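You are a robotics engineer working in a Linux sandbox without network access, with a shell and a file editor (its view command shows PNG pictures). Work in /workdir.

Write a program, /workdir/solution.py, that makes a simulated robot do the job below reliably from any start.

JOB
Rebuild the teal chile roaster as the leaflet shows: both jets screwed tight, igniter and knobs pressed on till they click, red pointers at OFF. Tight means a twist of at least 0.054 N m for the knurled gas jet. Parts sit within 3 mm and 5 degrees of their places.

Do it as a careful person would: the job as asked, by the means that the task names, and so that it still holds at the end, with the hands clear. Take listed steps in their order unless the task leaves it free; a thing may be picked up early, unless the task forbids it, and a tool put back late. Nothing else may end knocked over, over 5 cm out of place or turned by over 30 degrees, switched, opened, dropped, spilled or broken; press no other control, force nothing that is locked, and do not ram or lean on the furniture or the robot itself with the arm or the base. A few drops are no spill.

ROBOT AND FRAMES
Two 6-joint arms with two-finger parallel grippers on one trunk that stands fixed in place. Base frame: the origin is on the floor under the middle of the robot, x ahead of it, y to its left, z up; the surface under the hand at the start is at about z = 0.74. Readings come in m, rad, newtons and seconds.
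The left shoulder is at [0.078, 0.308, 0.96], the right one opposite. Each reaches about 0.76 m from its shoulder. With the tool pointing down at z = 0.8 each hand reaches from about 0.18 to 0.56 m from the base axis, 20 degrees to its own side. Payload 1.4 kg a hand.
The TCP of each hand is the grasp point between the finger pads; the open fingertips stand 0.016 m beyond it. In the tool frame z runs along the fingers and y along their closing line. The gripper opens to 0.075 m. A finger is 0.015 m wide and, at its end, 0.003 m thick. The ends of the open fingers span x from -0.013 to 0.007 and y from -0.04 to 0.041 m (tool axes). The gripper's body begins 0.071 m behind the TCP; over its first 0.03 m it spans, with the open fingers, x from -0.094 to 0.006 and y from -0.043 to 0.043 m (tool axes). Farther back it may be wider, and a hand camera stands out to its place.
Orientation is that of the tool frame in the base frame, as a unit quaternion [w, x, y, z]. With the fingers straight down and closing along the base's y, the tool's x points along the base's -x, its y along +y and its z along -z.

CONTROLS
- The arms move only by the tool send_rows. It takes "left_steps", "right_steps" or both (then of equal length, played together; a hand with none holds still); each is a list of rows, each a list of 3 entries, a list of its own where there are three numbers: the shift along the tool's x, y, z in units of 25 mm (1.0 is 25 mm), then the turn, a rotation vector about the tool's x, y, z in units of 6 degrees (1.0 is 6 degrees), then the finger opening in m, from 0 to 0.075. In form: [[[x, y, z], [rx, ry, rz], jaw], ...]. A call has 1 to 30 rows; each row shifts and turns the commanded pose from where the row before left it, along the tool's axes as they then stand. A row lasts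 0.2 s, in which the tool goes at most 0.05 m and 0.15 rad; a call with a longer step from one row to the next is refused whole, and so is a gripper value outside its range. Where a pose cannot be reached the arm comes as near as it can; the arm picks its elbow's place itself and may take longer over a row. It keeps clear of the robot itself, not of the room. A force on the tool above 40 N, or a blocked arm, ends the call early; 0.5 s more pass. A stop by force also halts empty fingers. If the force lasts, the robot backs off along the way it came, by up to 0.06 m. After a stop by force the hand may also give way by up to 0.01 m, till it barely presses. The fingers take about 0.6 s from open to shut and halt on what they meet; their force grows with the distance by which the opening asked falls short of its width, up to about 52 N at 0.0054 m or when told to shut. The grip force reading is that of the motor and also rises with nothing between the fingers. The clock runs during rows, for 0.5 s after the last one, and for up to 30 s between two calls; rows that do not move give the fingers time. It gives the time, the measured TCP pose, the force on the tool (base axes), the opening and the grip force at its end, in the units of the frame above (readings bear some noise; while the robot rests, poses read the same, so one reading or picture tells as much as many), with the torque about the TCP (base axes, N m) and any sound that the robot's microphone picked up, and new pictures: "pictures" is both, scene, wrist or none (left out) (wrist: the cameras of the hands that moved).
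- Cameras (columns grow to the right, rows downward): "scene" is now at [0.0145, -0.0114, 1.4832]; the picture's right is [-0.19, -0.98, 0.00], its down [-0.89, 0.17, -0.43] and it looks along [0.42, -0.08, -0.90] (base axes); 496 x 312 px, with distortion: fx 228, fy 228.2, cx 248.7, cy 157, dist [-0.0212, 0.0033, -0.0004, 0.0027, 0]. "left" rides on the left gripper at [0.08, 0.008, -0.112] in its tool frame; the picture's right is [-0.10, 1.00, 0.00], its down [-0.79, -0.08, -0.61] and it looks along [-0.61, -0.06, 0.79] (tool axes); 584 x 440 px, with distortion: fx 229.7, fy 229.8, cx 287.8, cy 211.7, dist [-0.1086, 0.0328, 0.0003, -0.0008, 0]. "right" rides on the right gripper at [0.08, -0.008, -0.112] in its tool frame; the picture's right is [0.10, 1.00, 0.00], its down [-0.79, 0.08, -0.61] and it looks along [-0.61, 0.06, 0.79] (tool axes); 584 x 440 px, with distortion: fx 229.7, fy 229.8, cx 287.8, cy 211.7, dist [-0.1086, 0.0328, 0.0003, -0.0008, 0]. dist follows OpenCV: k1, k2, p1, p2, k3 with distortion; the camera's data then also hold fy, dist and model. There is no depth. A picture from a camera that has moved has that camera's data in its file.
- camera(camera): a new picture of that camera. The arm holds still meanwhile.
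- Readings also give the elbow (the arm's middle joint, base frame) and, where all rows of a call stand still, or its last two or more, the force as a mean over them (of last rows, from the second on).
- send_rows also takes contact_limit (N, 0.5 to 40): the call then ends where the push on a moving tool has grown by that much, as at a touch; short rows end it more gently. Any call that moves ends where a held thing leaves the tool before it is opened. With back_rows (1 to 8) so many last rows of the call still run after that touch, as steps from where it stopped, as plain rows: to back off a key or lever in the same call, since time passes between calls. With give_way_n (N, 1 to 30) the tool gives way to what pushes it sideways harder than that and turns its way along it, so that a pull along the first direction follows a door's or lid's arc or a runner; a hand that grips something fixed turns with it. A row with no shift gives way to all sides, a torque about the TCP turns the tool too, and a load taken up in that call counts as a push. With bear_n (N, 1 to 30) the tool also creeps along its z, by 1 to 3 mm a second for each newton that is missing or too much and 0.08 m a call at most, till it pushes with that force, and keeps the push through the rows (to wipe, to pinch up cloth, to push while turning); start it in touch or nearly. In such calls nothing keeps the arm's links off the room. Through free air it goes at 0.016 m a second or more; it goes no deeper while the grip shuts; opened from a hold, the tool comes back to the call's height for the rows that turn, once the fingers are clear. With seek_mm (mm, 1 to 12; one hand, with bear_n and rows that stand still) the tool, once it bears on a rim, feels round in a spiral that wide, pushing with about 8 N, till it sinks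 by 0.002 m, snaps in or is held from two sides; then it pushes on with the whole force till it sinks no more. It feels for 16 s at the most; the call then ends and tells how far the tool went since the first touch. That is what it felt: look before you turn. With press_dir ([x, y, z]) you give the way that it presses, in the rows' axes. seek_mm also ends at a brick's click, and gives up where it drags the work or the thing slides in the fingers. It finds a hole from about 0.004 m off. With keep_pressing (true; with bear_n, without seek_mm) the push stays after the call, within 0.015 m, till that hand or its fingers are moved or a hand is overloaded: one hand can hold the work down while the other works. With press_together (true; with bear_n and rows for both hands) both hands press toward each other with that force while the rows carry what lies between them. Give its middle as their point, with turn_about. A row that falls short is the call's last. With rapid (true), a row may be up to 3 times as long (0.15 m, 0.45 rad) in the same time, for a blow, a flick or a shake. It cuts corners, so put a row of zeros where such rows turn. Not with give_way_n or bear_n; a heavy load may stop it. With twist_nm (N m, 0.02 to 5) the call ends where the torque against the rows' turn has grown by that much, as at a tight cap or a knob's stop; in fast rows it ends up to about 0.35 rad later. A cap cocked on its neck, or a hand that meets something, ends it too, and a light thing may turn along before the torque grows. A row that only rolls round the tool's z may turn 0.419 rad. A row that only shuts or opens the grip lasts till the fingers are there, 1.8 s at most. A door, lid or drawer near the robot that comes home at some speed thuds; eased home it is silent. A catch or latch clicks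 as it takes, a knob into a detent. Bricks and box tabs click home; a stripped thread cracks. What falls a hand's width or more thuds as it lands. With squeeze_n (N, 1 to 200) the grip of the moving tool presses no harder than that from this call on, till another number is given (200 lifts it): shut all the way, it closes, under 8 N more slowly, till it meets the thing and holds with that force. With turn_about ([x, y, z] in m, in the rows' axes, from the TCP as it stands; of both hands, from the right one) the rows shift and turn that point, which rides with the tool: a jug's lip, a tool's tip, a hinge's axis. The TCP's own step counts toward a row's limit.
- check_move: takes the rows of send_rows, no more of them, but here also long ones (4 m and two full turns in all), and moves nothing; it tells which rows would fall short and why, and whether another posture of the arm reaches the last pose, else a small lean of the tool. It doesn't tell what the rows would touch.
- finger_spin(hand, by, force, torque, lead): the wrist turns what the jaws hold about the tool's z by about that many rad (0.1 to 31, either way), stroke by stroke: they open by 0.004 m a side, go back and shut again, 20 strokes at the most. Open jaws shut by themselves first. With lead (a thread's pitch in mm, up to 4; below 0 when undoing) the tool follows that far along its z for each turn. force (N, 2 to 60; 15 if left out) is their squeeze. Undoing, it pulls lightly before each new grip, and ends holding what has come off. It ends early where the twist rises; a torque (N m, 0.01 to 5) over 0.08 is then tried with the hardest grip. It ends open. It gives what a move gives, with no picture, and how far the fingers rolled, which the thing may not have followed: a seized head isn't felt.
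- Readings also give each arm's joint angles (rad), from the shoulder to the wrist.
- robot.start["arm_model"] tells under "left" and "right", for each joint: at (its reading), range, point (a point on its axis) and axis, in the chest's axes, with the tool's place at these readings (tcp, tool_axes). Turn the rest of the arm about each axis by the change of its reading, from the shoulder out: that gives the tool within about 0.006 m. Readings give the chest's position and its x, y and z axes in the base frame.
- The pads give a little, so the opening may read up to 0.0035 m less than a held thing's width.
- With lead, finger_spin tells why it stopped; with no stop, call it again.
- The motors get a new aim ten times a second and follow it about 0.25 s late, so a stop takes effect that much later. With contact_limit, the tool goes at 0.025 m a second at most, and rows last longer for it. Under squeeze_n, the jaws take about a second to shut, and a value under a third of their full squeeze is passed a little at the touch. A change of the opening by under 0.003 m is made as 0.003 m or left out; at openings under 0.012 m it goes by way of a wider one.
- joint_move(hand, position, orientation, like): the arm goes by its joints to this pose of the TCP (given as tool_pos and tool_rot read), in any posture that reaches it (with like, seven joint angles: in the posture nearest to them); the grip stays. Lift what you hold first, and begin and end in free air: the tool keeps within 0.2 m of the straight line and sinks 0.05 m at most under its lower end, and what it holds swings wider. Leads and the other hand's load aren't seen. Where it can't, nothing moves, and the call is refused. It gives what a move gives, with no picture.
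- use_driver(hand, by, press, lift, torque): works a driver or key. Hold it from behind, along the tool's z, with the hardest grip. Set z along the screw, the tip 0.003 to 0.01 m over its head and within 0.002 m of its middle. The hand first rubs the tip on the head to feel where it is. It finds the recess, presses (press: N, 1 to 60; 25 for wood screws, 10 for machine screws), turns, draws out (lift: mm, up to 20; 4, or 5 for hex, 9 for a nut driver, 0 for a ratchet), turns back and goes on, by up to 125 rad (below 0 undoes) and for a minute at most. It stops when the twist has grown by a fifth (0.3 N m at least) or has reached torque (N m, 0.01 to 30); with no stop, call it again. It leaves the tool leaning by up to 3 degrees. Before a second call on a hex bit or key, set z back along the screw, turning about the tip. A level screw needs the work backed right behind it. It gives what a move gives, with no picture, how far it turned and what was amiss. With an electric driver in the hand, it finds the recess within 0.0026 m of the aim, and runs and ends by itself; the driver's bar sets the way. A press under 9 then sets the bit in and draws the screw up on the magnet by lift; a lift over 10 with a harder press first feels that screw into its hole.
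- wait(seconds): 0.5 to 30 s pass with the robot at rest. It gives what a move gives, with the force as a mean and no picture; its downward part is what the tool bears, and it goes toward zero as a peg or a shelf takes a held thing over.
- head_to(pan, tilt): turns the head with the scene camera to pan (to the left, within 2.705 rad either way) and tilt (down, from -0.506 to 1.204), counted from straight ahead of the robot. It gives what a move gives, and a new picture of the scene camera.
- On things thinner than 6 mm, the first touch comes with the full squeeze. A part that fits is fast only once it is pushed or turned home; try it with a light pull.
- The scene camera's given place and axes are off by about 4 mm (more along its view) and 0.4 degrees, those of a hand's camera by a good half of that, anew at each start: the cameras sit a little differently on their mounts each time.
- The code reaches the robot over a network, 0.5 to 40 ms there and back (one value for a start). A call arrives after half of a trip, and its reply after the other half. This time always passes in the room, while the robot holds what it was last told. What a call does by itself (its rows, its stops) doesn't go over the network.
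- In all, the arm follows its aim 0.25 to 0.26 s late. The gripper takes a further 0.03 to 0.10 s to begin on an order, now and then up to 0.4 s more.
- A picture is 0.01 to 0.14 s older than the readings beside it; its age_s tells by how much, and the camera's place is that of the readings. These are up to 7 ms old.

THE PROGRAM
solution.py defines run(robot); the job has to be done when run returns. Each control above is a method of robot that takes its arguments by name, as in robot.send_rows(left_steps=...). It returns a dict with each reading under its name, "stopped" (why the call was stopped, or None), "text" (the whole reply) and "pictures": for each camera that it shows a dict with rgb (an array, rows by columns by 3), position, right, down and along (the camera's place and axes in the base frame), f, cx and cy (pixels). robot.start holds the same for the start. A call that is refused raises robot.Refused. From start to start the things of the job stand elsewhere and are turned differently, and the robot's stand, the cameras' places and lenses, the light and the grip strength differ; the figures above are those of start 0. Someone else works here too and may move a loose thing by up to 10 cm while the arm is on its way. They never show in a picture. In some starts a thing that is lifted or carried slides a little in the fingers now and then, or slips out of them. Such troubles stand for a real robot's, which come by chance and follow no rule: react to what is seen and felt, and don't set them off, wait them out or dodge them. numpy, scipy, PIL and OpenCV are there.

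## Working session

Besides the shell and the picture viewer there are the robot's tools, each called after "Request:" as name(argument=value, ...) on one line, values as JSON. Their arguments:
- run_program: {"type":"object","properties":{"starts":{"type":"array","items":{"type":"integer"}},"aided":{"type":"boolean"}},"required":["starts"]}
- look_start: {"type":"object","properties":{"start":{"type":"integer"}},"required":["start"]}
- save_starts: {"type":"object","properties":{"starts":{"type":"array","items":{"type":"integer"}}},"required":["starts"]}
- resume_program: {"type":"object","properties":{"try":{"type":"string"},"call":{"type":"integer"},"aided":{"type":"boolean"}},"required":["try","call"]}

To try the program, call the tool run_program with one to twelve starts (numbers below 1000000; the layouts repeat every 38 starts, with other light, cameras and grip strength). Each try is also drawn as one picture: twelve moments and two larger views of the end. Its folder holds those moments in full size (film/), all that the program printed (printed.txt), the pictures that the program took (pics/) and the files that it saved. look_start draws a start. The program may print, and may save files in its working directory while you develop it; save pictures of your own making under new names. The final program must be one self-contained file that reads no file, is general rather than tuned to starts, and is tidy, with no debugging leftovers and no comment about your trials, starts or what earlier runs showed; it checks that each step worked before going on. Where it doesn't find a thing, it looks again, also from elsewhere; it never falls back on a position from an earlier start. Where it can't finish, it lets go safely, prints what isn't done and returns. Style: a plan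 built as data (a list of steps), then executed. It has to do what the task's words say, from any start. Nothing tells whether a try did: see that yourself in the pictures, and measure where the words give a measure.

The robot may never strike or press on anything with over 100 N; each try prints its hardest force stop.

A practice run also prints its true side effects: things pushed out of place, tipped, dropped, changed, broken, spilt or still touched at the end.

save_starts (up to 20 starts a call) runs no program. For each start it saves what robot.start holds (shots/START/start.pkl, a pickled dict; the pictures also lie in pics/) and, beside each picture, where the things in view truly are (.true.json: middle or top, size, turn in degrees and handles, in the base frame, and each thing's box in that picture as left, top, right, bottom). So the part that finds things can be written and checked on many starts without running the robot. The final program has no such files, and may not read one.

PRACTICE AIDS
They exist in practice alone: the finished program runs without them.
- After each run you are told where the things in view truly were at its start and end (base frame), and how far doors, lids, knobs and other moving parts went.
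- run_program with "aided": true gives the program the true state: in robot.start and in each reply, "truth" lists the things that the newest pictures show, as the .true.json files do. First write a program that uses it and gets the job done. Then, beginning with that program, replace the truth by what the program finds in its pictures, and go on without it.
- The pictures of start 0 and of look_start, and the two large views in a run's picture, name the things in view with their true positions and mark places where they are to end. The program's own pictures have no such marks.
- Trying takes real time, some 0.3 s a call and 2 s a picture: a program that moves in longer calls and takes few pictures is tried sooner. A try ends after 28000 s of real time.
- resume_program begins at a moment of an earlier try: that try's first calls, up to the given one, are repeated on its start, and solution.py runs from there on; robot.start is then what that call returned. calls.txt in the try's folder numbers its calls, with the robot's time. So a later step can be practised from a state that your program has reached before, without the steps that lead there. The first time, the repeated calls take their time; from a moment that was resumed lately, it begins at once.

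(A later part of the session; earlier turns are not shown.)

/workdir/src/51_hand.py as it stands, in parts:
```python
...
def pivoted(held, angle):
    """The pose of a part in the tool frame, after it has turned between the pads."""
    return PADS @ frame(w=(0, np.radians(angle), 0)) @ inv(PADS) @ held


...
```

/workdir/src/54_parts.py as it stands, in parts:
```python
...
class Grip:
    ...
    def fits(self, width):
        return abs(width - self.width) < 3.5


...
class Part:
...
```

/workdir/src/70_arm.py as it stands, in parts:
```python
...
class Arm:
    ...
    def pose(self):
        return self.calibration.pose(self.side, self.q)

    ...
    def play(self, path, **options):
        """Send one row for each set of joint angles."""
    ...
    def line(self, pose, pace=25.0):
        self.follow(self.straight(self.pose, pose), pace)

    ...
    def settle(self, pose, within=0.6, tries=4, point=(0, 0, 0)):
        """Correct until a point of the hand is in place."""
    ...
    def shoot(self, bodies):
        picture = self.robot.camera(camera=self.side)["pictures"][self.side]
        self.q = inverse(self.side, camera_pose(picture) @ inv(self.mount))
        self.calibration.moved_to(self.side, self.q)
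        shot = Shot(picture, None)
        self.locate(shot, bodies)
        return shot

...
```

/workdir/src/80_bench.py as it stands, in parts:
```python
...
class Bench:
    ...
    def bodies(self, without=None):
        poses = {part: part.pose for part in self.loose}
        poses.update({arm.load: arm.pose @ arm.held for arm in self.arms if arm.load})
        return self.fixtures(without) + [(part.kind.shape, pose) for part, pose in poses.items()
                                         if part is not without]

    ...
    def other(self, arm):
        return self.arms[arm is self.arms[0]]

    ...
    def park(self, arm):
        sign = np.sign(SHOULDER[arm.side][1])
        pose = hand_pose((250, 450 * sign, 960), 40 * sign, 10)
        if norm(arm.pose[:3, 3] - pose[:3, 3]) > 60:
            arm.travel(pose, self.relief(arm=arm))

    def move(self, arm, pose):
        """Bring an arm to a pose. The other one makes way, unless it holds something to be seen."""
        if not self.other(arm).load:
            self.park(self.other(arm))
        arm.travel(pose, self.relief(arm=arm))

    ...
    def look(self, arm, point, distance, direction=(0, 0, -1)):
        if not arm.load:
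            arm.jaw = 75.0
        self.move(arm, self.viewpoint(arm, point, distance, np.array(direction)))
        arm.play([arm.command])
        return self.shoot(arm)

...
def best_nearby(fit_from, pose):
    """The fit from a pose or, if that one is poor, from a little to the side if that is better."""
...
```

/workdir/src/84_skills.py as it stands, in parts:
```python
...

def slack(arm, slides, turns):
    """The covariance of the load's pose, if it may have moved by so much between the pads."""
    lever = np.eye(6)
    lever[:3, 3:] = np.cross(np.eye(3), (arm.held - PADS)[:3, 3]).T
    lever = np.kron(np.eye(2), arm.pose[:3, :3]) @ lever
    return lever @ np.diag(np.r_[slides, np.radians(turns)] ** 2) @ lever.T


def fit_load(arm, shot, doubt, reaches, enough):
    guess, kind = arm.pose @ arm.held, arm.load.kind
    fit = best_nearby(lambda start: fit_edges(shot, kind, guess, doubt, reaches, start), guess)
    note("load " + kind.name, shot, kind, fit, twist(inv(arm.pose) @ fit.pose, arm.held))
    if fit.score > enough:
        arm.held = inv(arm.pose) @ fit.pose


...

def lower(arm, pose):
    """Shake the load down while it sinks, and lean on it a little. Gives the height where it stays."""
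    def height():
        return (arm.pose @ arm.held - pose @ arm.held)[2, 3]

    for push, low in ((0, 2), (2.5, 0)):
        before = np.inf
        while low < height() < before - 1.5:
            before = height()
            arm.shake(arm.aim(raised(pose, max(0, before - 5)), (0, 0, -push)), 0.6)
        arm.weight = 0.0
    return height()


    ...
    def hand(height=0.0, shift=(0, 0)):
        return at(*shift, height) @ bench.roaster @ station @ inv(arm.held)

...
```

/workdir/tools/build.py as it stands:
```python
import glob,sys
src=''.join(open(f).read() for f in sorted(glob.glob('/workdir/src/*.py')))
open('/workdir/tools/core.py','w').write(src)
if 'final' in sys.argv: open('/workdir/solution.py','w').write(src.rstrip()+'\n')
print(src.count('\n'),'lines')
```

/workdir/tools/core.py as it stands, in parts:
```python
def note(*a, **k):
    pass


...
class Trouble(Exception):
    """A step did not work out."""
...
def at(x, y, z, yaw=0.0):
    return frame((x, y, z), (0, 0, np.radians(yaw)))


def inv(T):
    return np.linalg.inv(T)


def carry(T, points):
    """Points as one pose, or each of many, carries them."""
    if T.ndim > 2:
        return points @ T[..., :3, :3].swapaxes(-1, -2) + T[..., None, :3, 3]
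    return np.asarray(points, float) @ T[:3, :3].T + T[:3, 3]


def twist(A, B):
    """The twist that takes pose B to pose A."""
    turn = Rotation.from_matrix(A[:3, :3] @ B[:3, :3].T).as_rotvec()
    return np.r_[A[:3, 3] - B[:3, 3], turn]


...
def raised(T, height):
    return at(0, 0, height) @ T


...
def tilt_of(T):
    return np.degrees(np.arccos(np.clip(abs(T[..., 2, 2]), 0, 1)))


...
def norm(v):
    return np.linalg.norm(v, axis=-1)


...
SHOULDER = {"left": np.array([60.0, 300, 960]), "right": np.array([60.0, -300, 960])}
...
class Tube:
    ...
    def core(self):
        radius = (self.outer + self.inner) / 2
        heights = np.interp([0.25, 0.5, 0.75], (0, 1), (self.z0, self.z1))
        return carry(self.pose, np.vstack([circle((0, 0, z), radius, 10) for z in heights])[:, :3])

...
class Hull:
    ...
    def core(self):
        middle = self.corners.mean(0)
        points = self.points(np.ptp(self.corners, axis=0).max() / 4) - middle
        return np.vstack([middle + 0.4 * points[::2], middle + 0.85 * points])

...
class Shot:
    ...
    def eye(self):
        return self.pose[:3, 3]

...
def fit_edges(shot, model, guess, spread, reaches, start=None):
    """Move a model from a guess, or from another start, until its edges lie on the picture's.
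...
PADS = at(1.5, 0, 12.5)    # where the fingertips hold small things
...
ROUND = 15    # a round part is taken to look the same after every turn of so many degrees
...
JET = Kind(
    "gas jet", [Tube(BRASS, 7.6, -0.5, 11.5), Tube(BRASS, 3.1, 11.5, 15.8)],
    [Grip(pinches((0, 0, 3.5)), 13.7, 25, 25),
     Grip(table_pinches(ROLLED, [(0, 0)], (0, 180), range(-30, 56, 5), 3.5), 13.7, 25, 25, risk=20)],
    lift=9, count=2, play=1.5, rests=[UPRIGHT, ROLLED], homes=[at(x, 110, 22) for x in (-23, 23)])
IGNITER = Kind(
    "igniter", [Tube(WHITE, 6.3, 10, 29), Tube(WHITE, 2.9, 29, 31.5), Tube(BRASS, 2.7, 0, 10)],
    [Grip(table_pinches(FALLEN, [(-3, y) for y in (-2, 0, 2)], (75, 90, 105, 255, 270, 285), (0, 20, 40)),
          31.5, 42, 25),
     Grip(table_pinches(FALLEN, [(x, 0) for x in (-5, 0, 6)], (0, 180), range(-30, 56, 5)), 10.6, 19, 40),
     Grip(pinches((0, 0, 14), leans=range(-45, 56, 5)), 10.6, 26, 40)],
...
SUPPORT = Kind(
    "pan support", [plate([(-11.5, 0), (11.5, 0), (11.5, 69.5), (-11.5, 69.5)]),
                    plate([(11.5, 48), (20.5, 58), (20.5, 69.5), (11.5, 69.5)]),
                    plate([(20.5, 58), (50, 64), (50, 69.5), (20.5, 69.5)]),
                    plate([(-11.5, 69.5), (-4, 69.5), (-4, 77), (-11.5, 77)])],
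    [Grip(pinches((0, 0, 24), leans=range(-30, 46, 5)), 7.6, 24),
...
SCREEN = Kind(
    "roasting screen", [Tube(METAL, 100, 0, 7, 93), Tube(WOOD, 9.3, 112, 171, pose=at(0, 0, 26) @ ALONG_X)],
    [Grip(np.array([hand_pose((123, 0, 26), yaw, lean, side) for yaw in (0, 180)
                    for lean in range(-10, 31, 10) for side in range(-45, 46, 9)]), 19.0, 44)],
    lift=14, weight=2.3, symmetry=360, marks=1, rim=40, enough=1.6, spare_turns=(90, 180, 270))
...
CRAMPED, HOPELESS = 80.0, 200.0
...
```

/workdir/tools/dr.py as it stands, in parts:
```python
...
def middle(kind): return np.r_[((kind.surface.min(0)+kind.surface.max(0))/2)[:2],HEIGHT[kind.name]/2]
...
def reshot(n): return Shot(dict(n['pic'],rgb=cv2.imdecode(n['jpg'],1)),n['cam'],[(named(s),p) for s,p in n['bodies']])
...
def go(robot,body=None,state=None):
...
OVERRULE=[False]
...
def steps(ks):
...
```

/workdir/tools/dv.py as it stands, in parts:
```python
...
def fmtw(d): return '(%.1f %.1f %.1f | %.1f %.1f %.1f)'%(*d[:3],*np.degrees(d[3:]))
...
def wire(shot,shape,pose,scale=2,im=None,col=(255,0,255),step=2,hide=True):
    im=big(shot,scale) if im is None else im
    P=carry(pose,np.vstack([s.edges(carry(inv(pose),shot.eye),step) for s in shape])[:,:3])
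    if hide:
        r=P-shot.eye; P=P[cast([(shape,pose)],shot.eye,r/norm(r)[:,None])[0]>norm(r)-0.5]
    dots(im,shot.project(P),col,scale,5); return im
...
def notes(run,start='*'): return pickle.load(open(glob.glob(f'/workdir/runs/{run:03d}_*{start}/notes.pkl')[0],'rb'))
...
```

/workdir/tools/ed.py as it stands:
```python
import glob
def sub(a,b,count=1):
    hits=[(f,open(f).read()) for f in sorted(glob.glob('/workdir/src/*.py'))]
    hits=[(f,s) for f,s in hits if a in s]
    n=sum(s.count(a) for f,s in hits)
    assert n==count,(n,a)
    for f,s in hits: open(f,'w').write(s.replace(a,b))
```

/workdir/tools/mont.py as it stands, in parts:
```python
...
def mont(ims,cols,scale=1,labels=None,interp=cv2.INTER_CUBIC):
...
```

```bash
cd /workdir/tools; python - <<'E'
from ed import sub
s=open('/workdir/src/84_skills.py').read()
a=s.index('def slack(arm'); b=s.index('def lower(arm')
new='''def fit_load(arm, shot, slides, turns, reaches):
    """Fit the part in a hand to a picture. It may have moved between the pads by about so much."""
    def fit(held, start=None):
        lever = np.eye(6)
        lever[:3, 3:] = np.cross(np.eye(3), (held - PADS)[:3, 3]).T
        lever = np.kron(np.eye(2), arm.pose[:3, :3]) @ lever * np.r_[slides, np.radians(turns)]
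        return fit_edges(shot, kind, arm.pose @ held, lever @ lever.T, reaches, start)

    kind, before = arm.load.kind, arm.held
    best = best_nearby(lambda start: fit(before, start), arm.pose @ before)
    if best.score < 0.55 and kind in (SUPPORT, SCREEN):
        swung = max((fit(pivoted(before, angle)) for angle in range(-48, 49, 6)), key=lambda fit: fit.score)
        best = swung if swung.score > best.score + 0.1 else best
    note("load " + kind.name, shot, kind, best, twist(inv(arm.pose) @ best.pose, arm.held))
    if best.score > 0.4:
        arm.held = inv(arm.pose) @ best.pose
    if norm(twist(arm.held, before)[3:]) > 0.2:
        raise Trouble(f"the {kind.name} has turned in the fingers")


def watch_load(bench, arm, distance, *fitting):
    """Fit an arm's load to a picture that the other hand takes from the side, if it can."""
    watcher, load = bench.other(arm), arm.pose @ arm.held
    face = load[:3, 1] if arm.load.kind is SUPPORT else np.array([0, 1, 0])
    face = face * np.sign(face @ (0.3, np.sign(SHOULDER[arm.side][1]), 0))
    with suppress(Unseen):
        shot = bench.look(watcher, load[:3, 3], distance, face + (0.2, 0, -0.9))
        bench.park(watcher)
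        if shot.landmarks:
            fit_load(arm, shot, *fitting)


def measure_load(bench, arm):
    """Take a picture and fit the part in the hand. A support shows its face only to the other hand."""
    shot, kind = bench.shoot(arm), arm.load.kind
    if not arm.hold.fits(arm.width):
        raise Trouble(f"the {kind.name} is no longer in the hand")
    if kind is SUPPORT:
        watch_load(bench, arm, 240, (3, 0.1, 3), (0.1, 3, 0.1), (6, 4, 3, 2, 2))
    else:
        fit_load(arm, shot, (2, 0.7, 1.2), (1.5, 3, 2), (9, 6, 4, 3, 2, 2))
    return shot


def take_aim(bench, arm, pose, aside):
    """Bring the load to a pose, measuring it so far to the side of there. Gives a picture from there."""
    spot = min((pose @ at(0, y, 0) for y in (aside, -aside)), key=arm.strain)
    if arm.load.kind is SCREEN:
        # It may swing down on the way, so it is looked at while that still does no harm.
        bench.move(arm, raised(spot, 80))
        arm.play([arm.command])
        measure_load(bench, arm)
        arm.line(spot)
    else:
        bench.move(arm, spot)
    arm.settle(spot, tries=1)
    shot = measure_load(bench, arm)
    if arm.load.kind is SCREEN and (arm.pose @ arm.held - arm.pose)[1, 3] * np.sign(SHOULDER[arm.side][1]) < -50:
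        watch_load(bench, arm, 270, (3, 3, 3), (3, 3, 2), (12, 9, 6, 4, 3, 2, 2))
    if aside:
        arm.settle(pose, tries=1)
        return bench.shoot(arm)
    return shot


'''
open('/workdir/src/84_skills.py','w').write(s[:a]+new+s[b:])
E
cd /workdir; python tools/build.py; cat > /tmp/tp.py <<'E'
import sys; sys.path.insert(0,'/workdir/tools')
from dr import *
out=[]
core.note=lambda tag,shot,kind,fit,tw: out.append((fit,tw))
class A: pass
for st in (8,19,0,22,5):
    for n in notes(45,'start%d'%st):
        if n['tag']!='load roasting screen': continue
        t=[x for x in n['truth'] if 'screen' in x['name']]
        if not t or abs(t[0]['centre'][0]-0.35)>0.06: continue
        s=reshot(n); a=A(); a.pose=s.bodies[0][1]; a.held=inv(a.pose)@n['pose']; a.load=Part(SCREEN,None); t0=time.time()
        try: fit_load(a,s,(2, 0.7, 1.2), (1.5, 3, 2), (9, 6, 4, 3, 2, 2)); r=''
        except Trouble as e: r='TURNED'
        f,tw=out[-1]; c=carry(f.pose,middle(SCREEN))
        print(st,n['n'],'s%.2f n%d'%(f.score,f.count),fmtw(tw),'tilt %.1f true %d'%(tilt_of(f.pose),t[0]['tilt']),'err',c-1000*np.array(t[0]['centre']),r,'%.1fs'%(time.time()-t0))
E
python /tmp/tp.py
```

```text
2119 lines
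8 108 s0.47 n298 (15.7 2.9 41.9 | -3.2 20.8 -0.2) tilt 18.0 true 18 err [ 3.  -0.7 -1. ] TURNED 1.3s
19 124 s0.69 n172 (-0.9 3.1 16.1 | -2.3 7.3 -1.2) tilt 7.2 true 5 err [-1.1  2.8 -1.6]  1.2s
19 156 s0.55 n180 (1.1 -1.0 1.0 | -2.1 0.3 0.2) tilt 2.7 true 4 err [-0.8 -1.6  7.4]  0.4s
19 186 s0.73 n177 (-0.2 2.7 32.4 | -4.9 15.0 -0.7) tilt 13.8 true 11 err [-0.2  1.5 -0.4] TURNED 1.5s
19 225 s0.69 n411 (-1.9 -4.0 8.0 | 1.6 -3.8 -1.2) tilt 4.8 true 5 err [ 0.3 -1.1  2.1]  0.5s
0 133 s0.56 n190 (3.0 2.0 35.6 | -3.2 15.9 -0.4) tilt 16.7 true 16 err [ 5.2  6.8 -3.9] TURNED 1.9s
0 168 s0.61 n160 (-1.7 -1.6 -1.7 | -2.5 -0.0 0.7) tilt 3.9 true 2 err [1.2 2.  5.2]  0.4s
0 203 s0.63 n164 (-0.4 -1.6 -5.7 | -2.2 -2.3 0.6) tilt 5.1 true 2 err [0.6 0.5 8.7]  0.3s
0 254 s0.63 n142 (-2.2 -1.3 -0.7 | -2.2 -0.2 0.5) tilt 4.2 true 2 err [1.2 0.9 7.1]  0.3s
22 105 s0.55 n221 (8.3 4.8 46.1 | -2.7 20.7 -1.4) tilt 19.1 true 14 err [ 1.7  0.4 -7.4] TURNED 1.3s
22 138 s0.57 n159 (0.7 1.9 16.3 | -4.0 7.3 -0.7) tilt 8.1 true 7 err [-0.9 -2.9  1.8]  1.6s
22 171 s0.53 n181 (1.2 -0.3 6.1 | -2.7 2.7 0.6) tilt 3.9 true 5 err [-2.9 -5.1  7.6]  1.6s
22 205 s0.33 n118 (-1.0 7.6 -17.1 | -0.3 -7.9 -3.3) tilt 4.8 true 26 err [-32.   22.7  46.8]  1.6s
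22 238 s0.54 n133 (2.5 -0.3 -5.7 | 1.3 -2.7 0.2) tilt 3.3 true 5 err [-7.   3.6 13.9]  1.6s
5 123 s0.59 n208 (6.4 0.3 10.6 | -1.0 4.3 -0.3) tilt 3.3 true 3 err [-1.1 -1.4  4.3]  0.4s
5 161 s0.60 n170 (-0.4 1.7 1.9 | -1.7 0.9 -0.9) tilt 2.0 true 2 err [-1.6 -2.4  5.4]  0.4s
5 199 s0.62 n126 (4.3 1.6 -11.2 | -0.4 -5.2 -1.0) tilt 4.2 true 5 err [-7.2  1.  11.3]  0.3s
```

```bash
cd /workdir; cat > /tmp/v.py <<'E'
import sys; sys.path.insert(0,'/workdir/tools')
from dr import *
ims=[];lab=[]
for st,k in ((22,205),(22,105),(19,225),(0,203)):
    n=[n for n in notes(45,'start%d'%st) if n['n']==k and n['tag'].startswith('load')][0]
    s=reshot(n); ims.append(wire(s,SCREEN.shape,n['pose'],1,step=3)[...,::-1]); lab.append(f'{st} #{k}')
cv2.imwrite('/workdir/v/a.png',mont(ims,2,1,lab))
E
python /tmp/v.py
```

```text
(no output)
```

View /workdir/v/a.png

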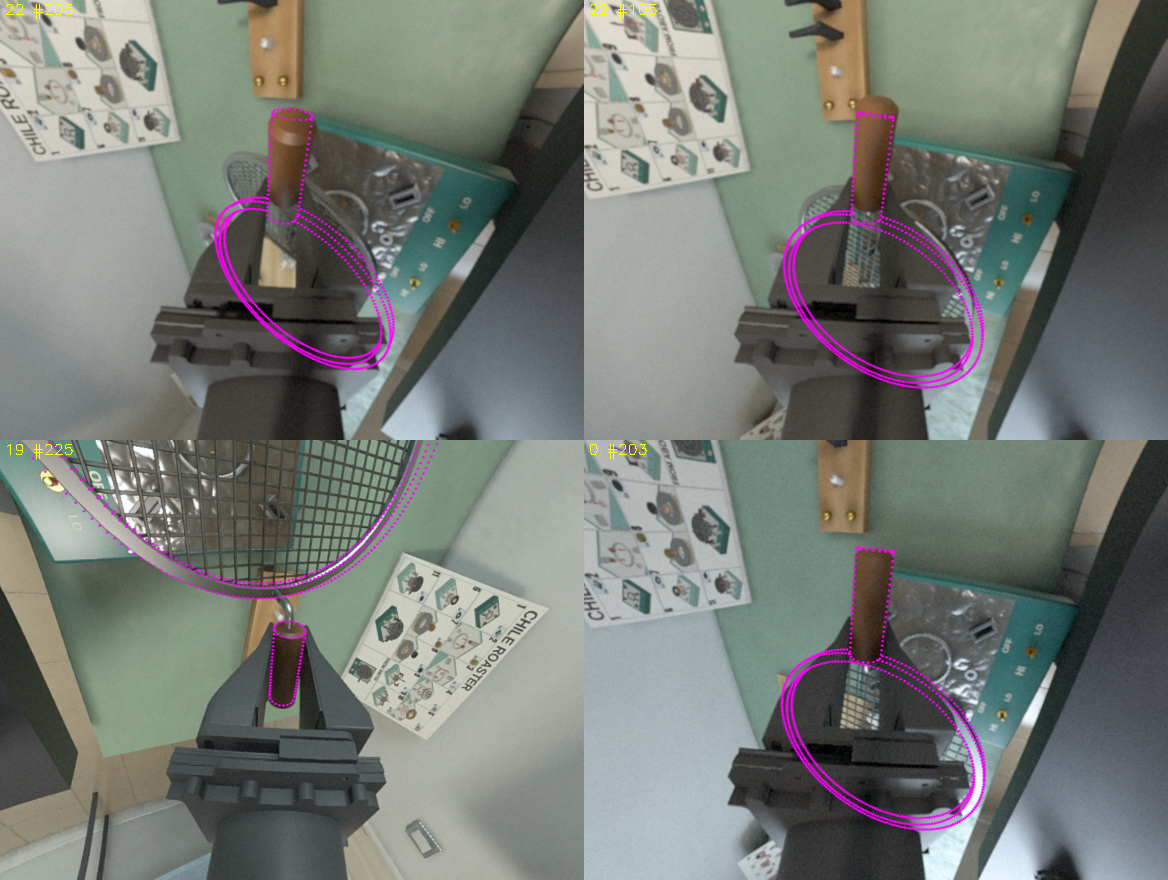

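```bash
cd /workdir/tools; python - <<'E'
from ed import sub
sub('''    if arm.load.kind is SCREEN and (arm.pose @ arm.held - arm.pose)[1, 3] * np.sign(SHOULDER[arm.side][1]) < -50:
        watch_load(bench, arm, 270, (3, 3, 3), (3, 3, 2), (12, 9, 6, 4, 3, 2, 2))
''','')
sub('''        fit_load(arm, shot, (2, 0.7, 1.2), (1.5, 3, 2), (9, 6, 4, 3, 2, 2))
''','''        fit_load(arm, shot, (2, 0.7, 1.2), (1.5, 3, 2), (9, 6, 4, 3, 2, 2))
    if kind is SCREEN and (arm.pose @ arm.held - arm.pose)[1, 3] * np.sign(SHOULDER[arm.side][1]) < -50:
        watch_load(bench, arm, 270, (3, 3, 3), (3, 3, 2), (12, 9, 6, 4, 3, 2, 2))
''')
sub('''"""Take a picture and fit the part in the hand. A support shows its face only to the other hand."""''',
'''"""Fit the part in the hand. Its own camera sees a support edge on, and little of the screen."""''')
sub('''        note("poised", bench, arm, station, shift)
''','''        note("poised", bench, arm, station, shift)
        if kind is SCREEN:
            arm.settle(hand(), 0.5, 4, arm.held[:3, 3])    # nothing guides it, so it is steered all the way
            note("lowered", bench, arm, station, 0.0)
            break
''')
sub("lift=14, weight=2.3, symmetry=360, marks=1, rim=40, enough","lift=9, weight=2.3, symmetry=360, marks=1, enough")
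sub('''    if norm(off[:2]) > 2.6 or abs(off[2]) > 3 or tilt_of(pose) > step.kind.lean or (
            abs(turn) > 4.5 and step.kind.symmetry != ROUND):
        raise''','''    # At first the part is asked to sit well inside the 3 mm, since this measure has its own error.
    if (norm(off[:2]) > min(3.0, 2.2 + 0.25 * bench.rejected.count(step)) or tilt_of(pose) > step.kind.lean
            or abs(off[2]) > max(3, 0.4 * step.kind.rim) or (abs(turn) > 4.2 and step.kind.symmetry != ROUND)):
        bench.rejected.append(step)
        raise''')
sub('''        self.last_place = {} ''','''        self.rejected = []  # steps whose parts were found to sit badly, once for each time
        self.last_place = {} ''')
sub("if route.cost > CRAMPED and tilt_of(route.part.pose) > 80:","if route.cost > CRAMPED and tilt_of(route.part.pose) > 80 and step.kind in (JET, IGNITER):")
sub("PATIENCE = 8 ","PATIENCE = 10 ")
E
cd /workdir; python tools/build.py; cd tools; python fake.py 0 8 11 23 33 9 5 | awk '{print $1,$(NF-3),$(NF-2),$(NF-1),$NF}'; cd ..; cat > solution.py <<'E'
import sys; sys.path.insert(0,'/workdir/tools')
from dr import *
def run(robot):
    core.PATIENCE=6; OVERRULE[0]=False; CAP[0]=420
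    go(robot, steps(range(15)))
E
```

```text
2126 lines
0 4La10/1.4>10 5La10/1.3>10 15Ra36/0.9>36 t6
8 7Lb20/1.6>20 26La0/1.3>0 14Ra36/1.0>36 t8
11 6La10/1.3>10 4La10/1.4>10 18Ra27/0.8>27 t20
23 25La0/1.6>0+Ra0/1.1>0 29La5/1.0>5+Ra0/1.1>0 43Ra39/0.6>39 t16
33 14La35/1.8>35 0La0/1.6>0 47Ra21/0.8>21+La0/1.5>0 t19
9 20Lb35/2.0>35 11La0/1.4>0 43Ra21/0.9>21+La0/1.5>0 t20
5 16La-10/1.3>-10 25La0/1.2>0 14Ra36/1.0>36 t9
```

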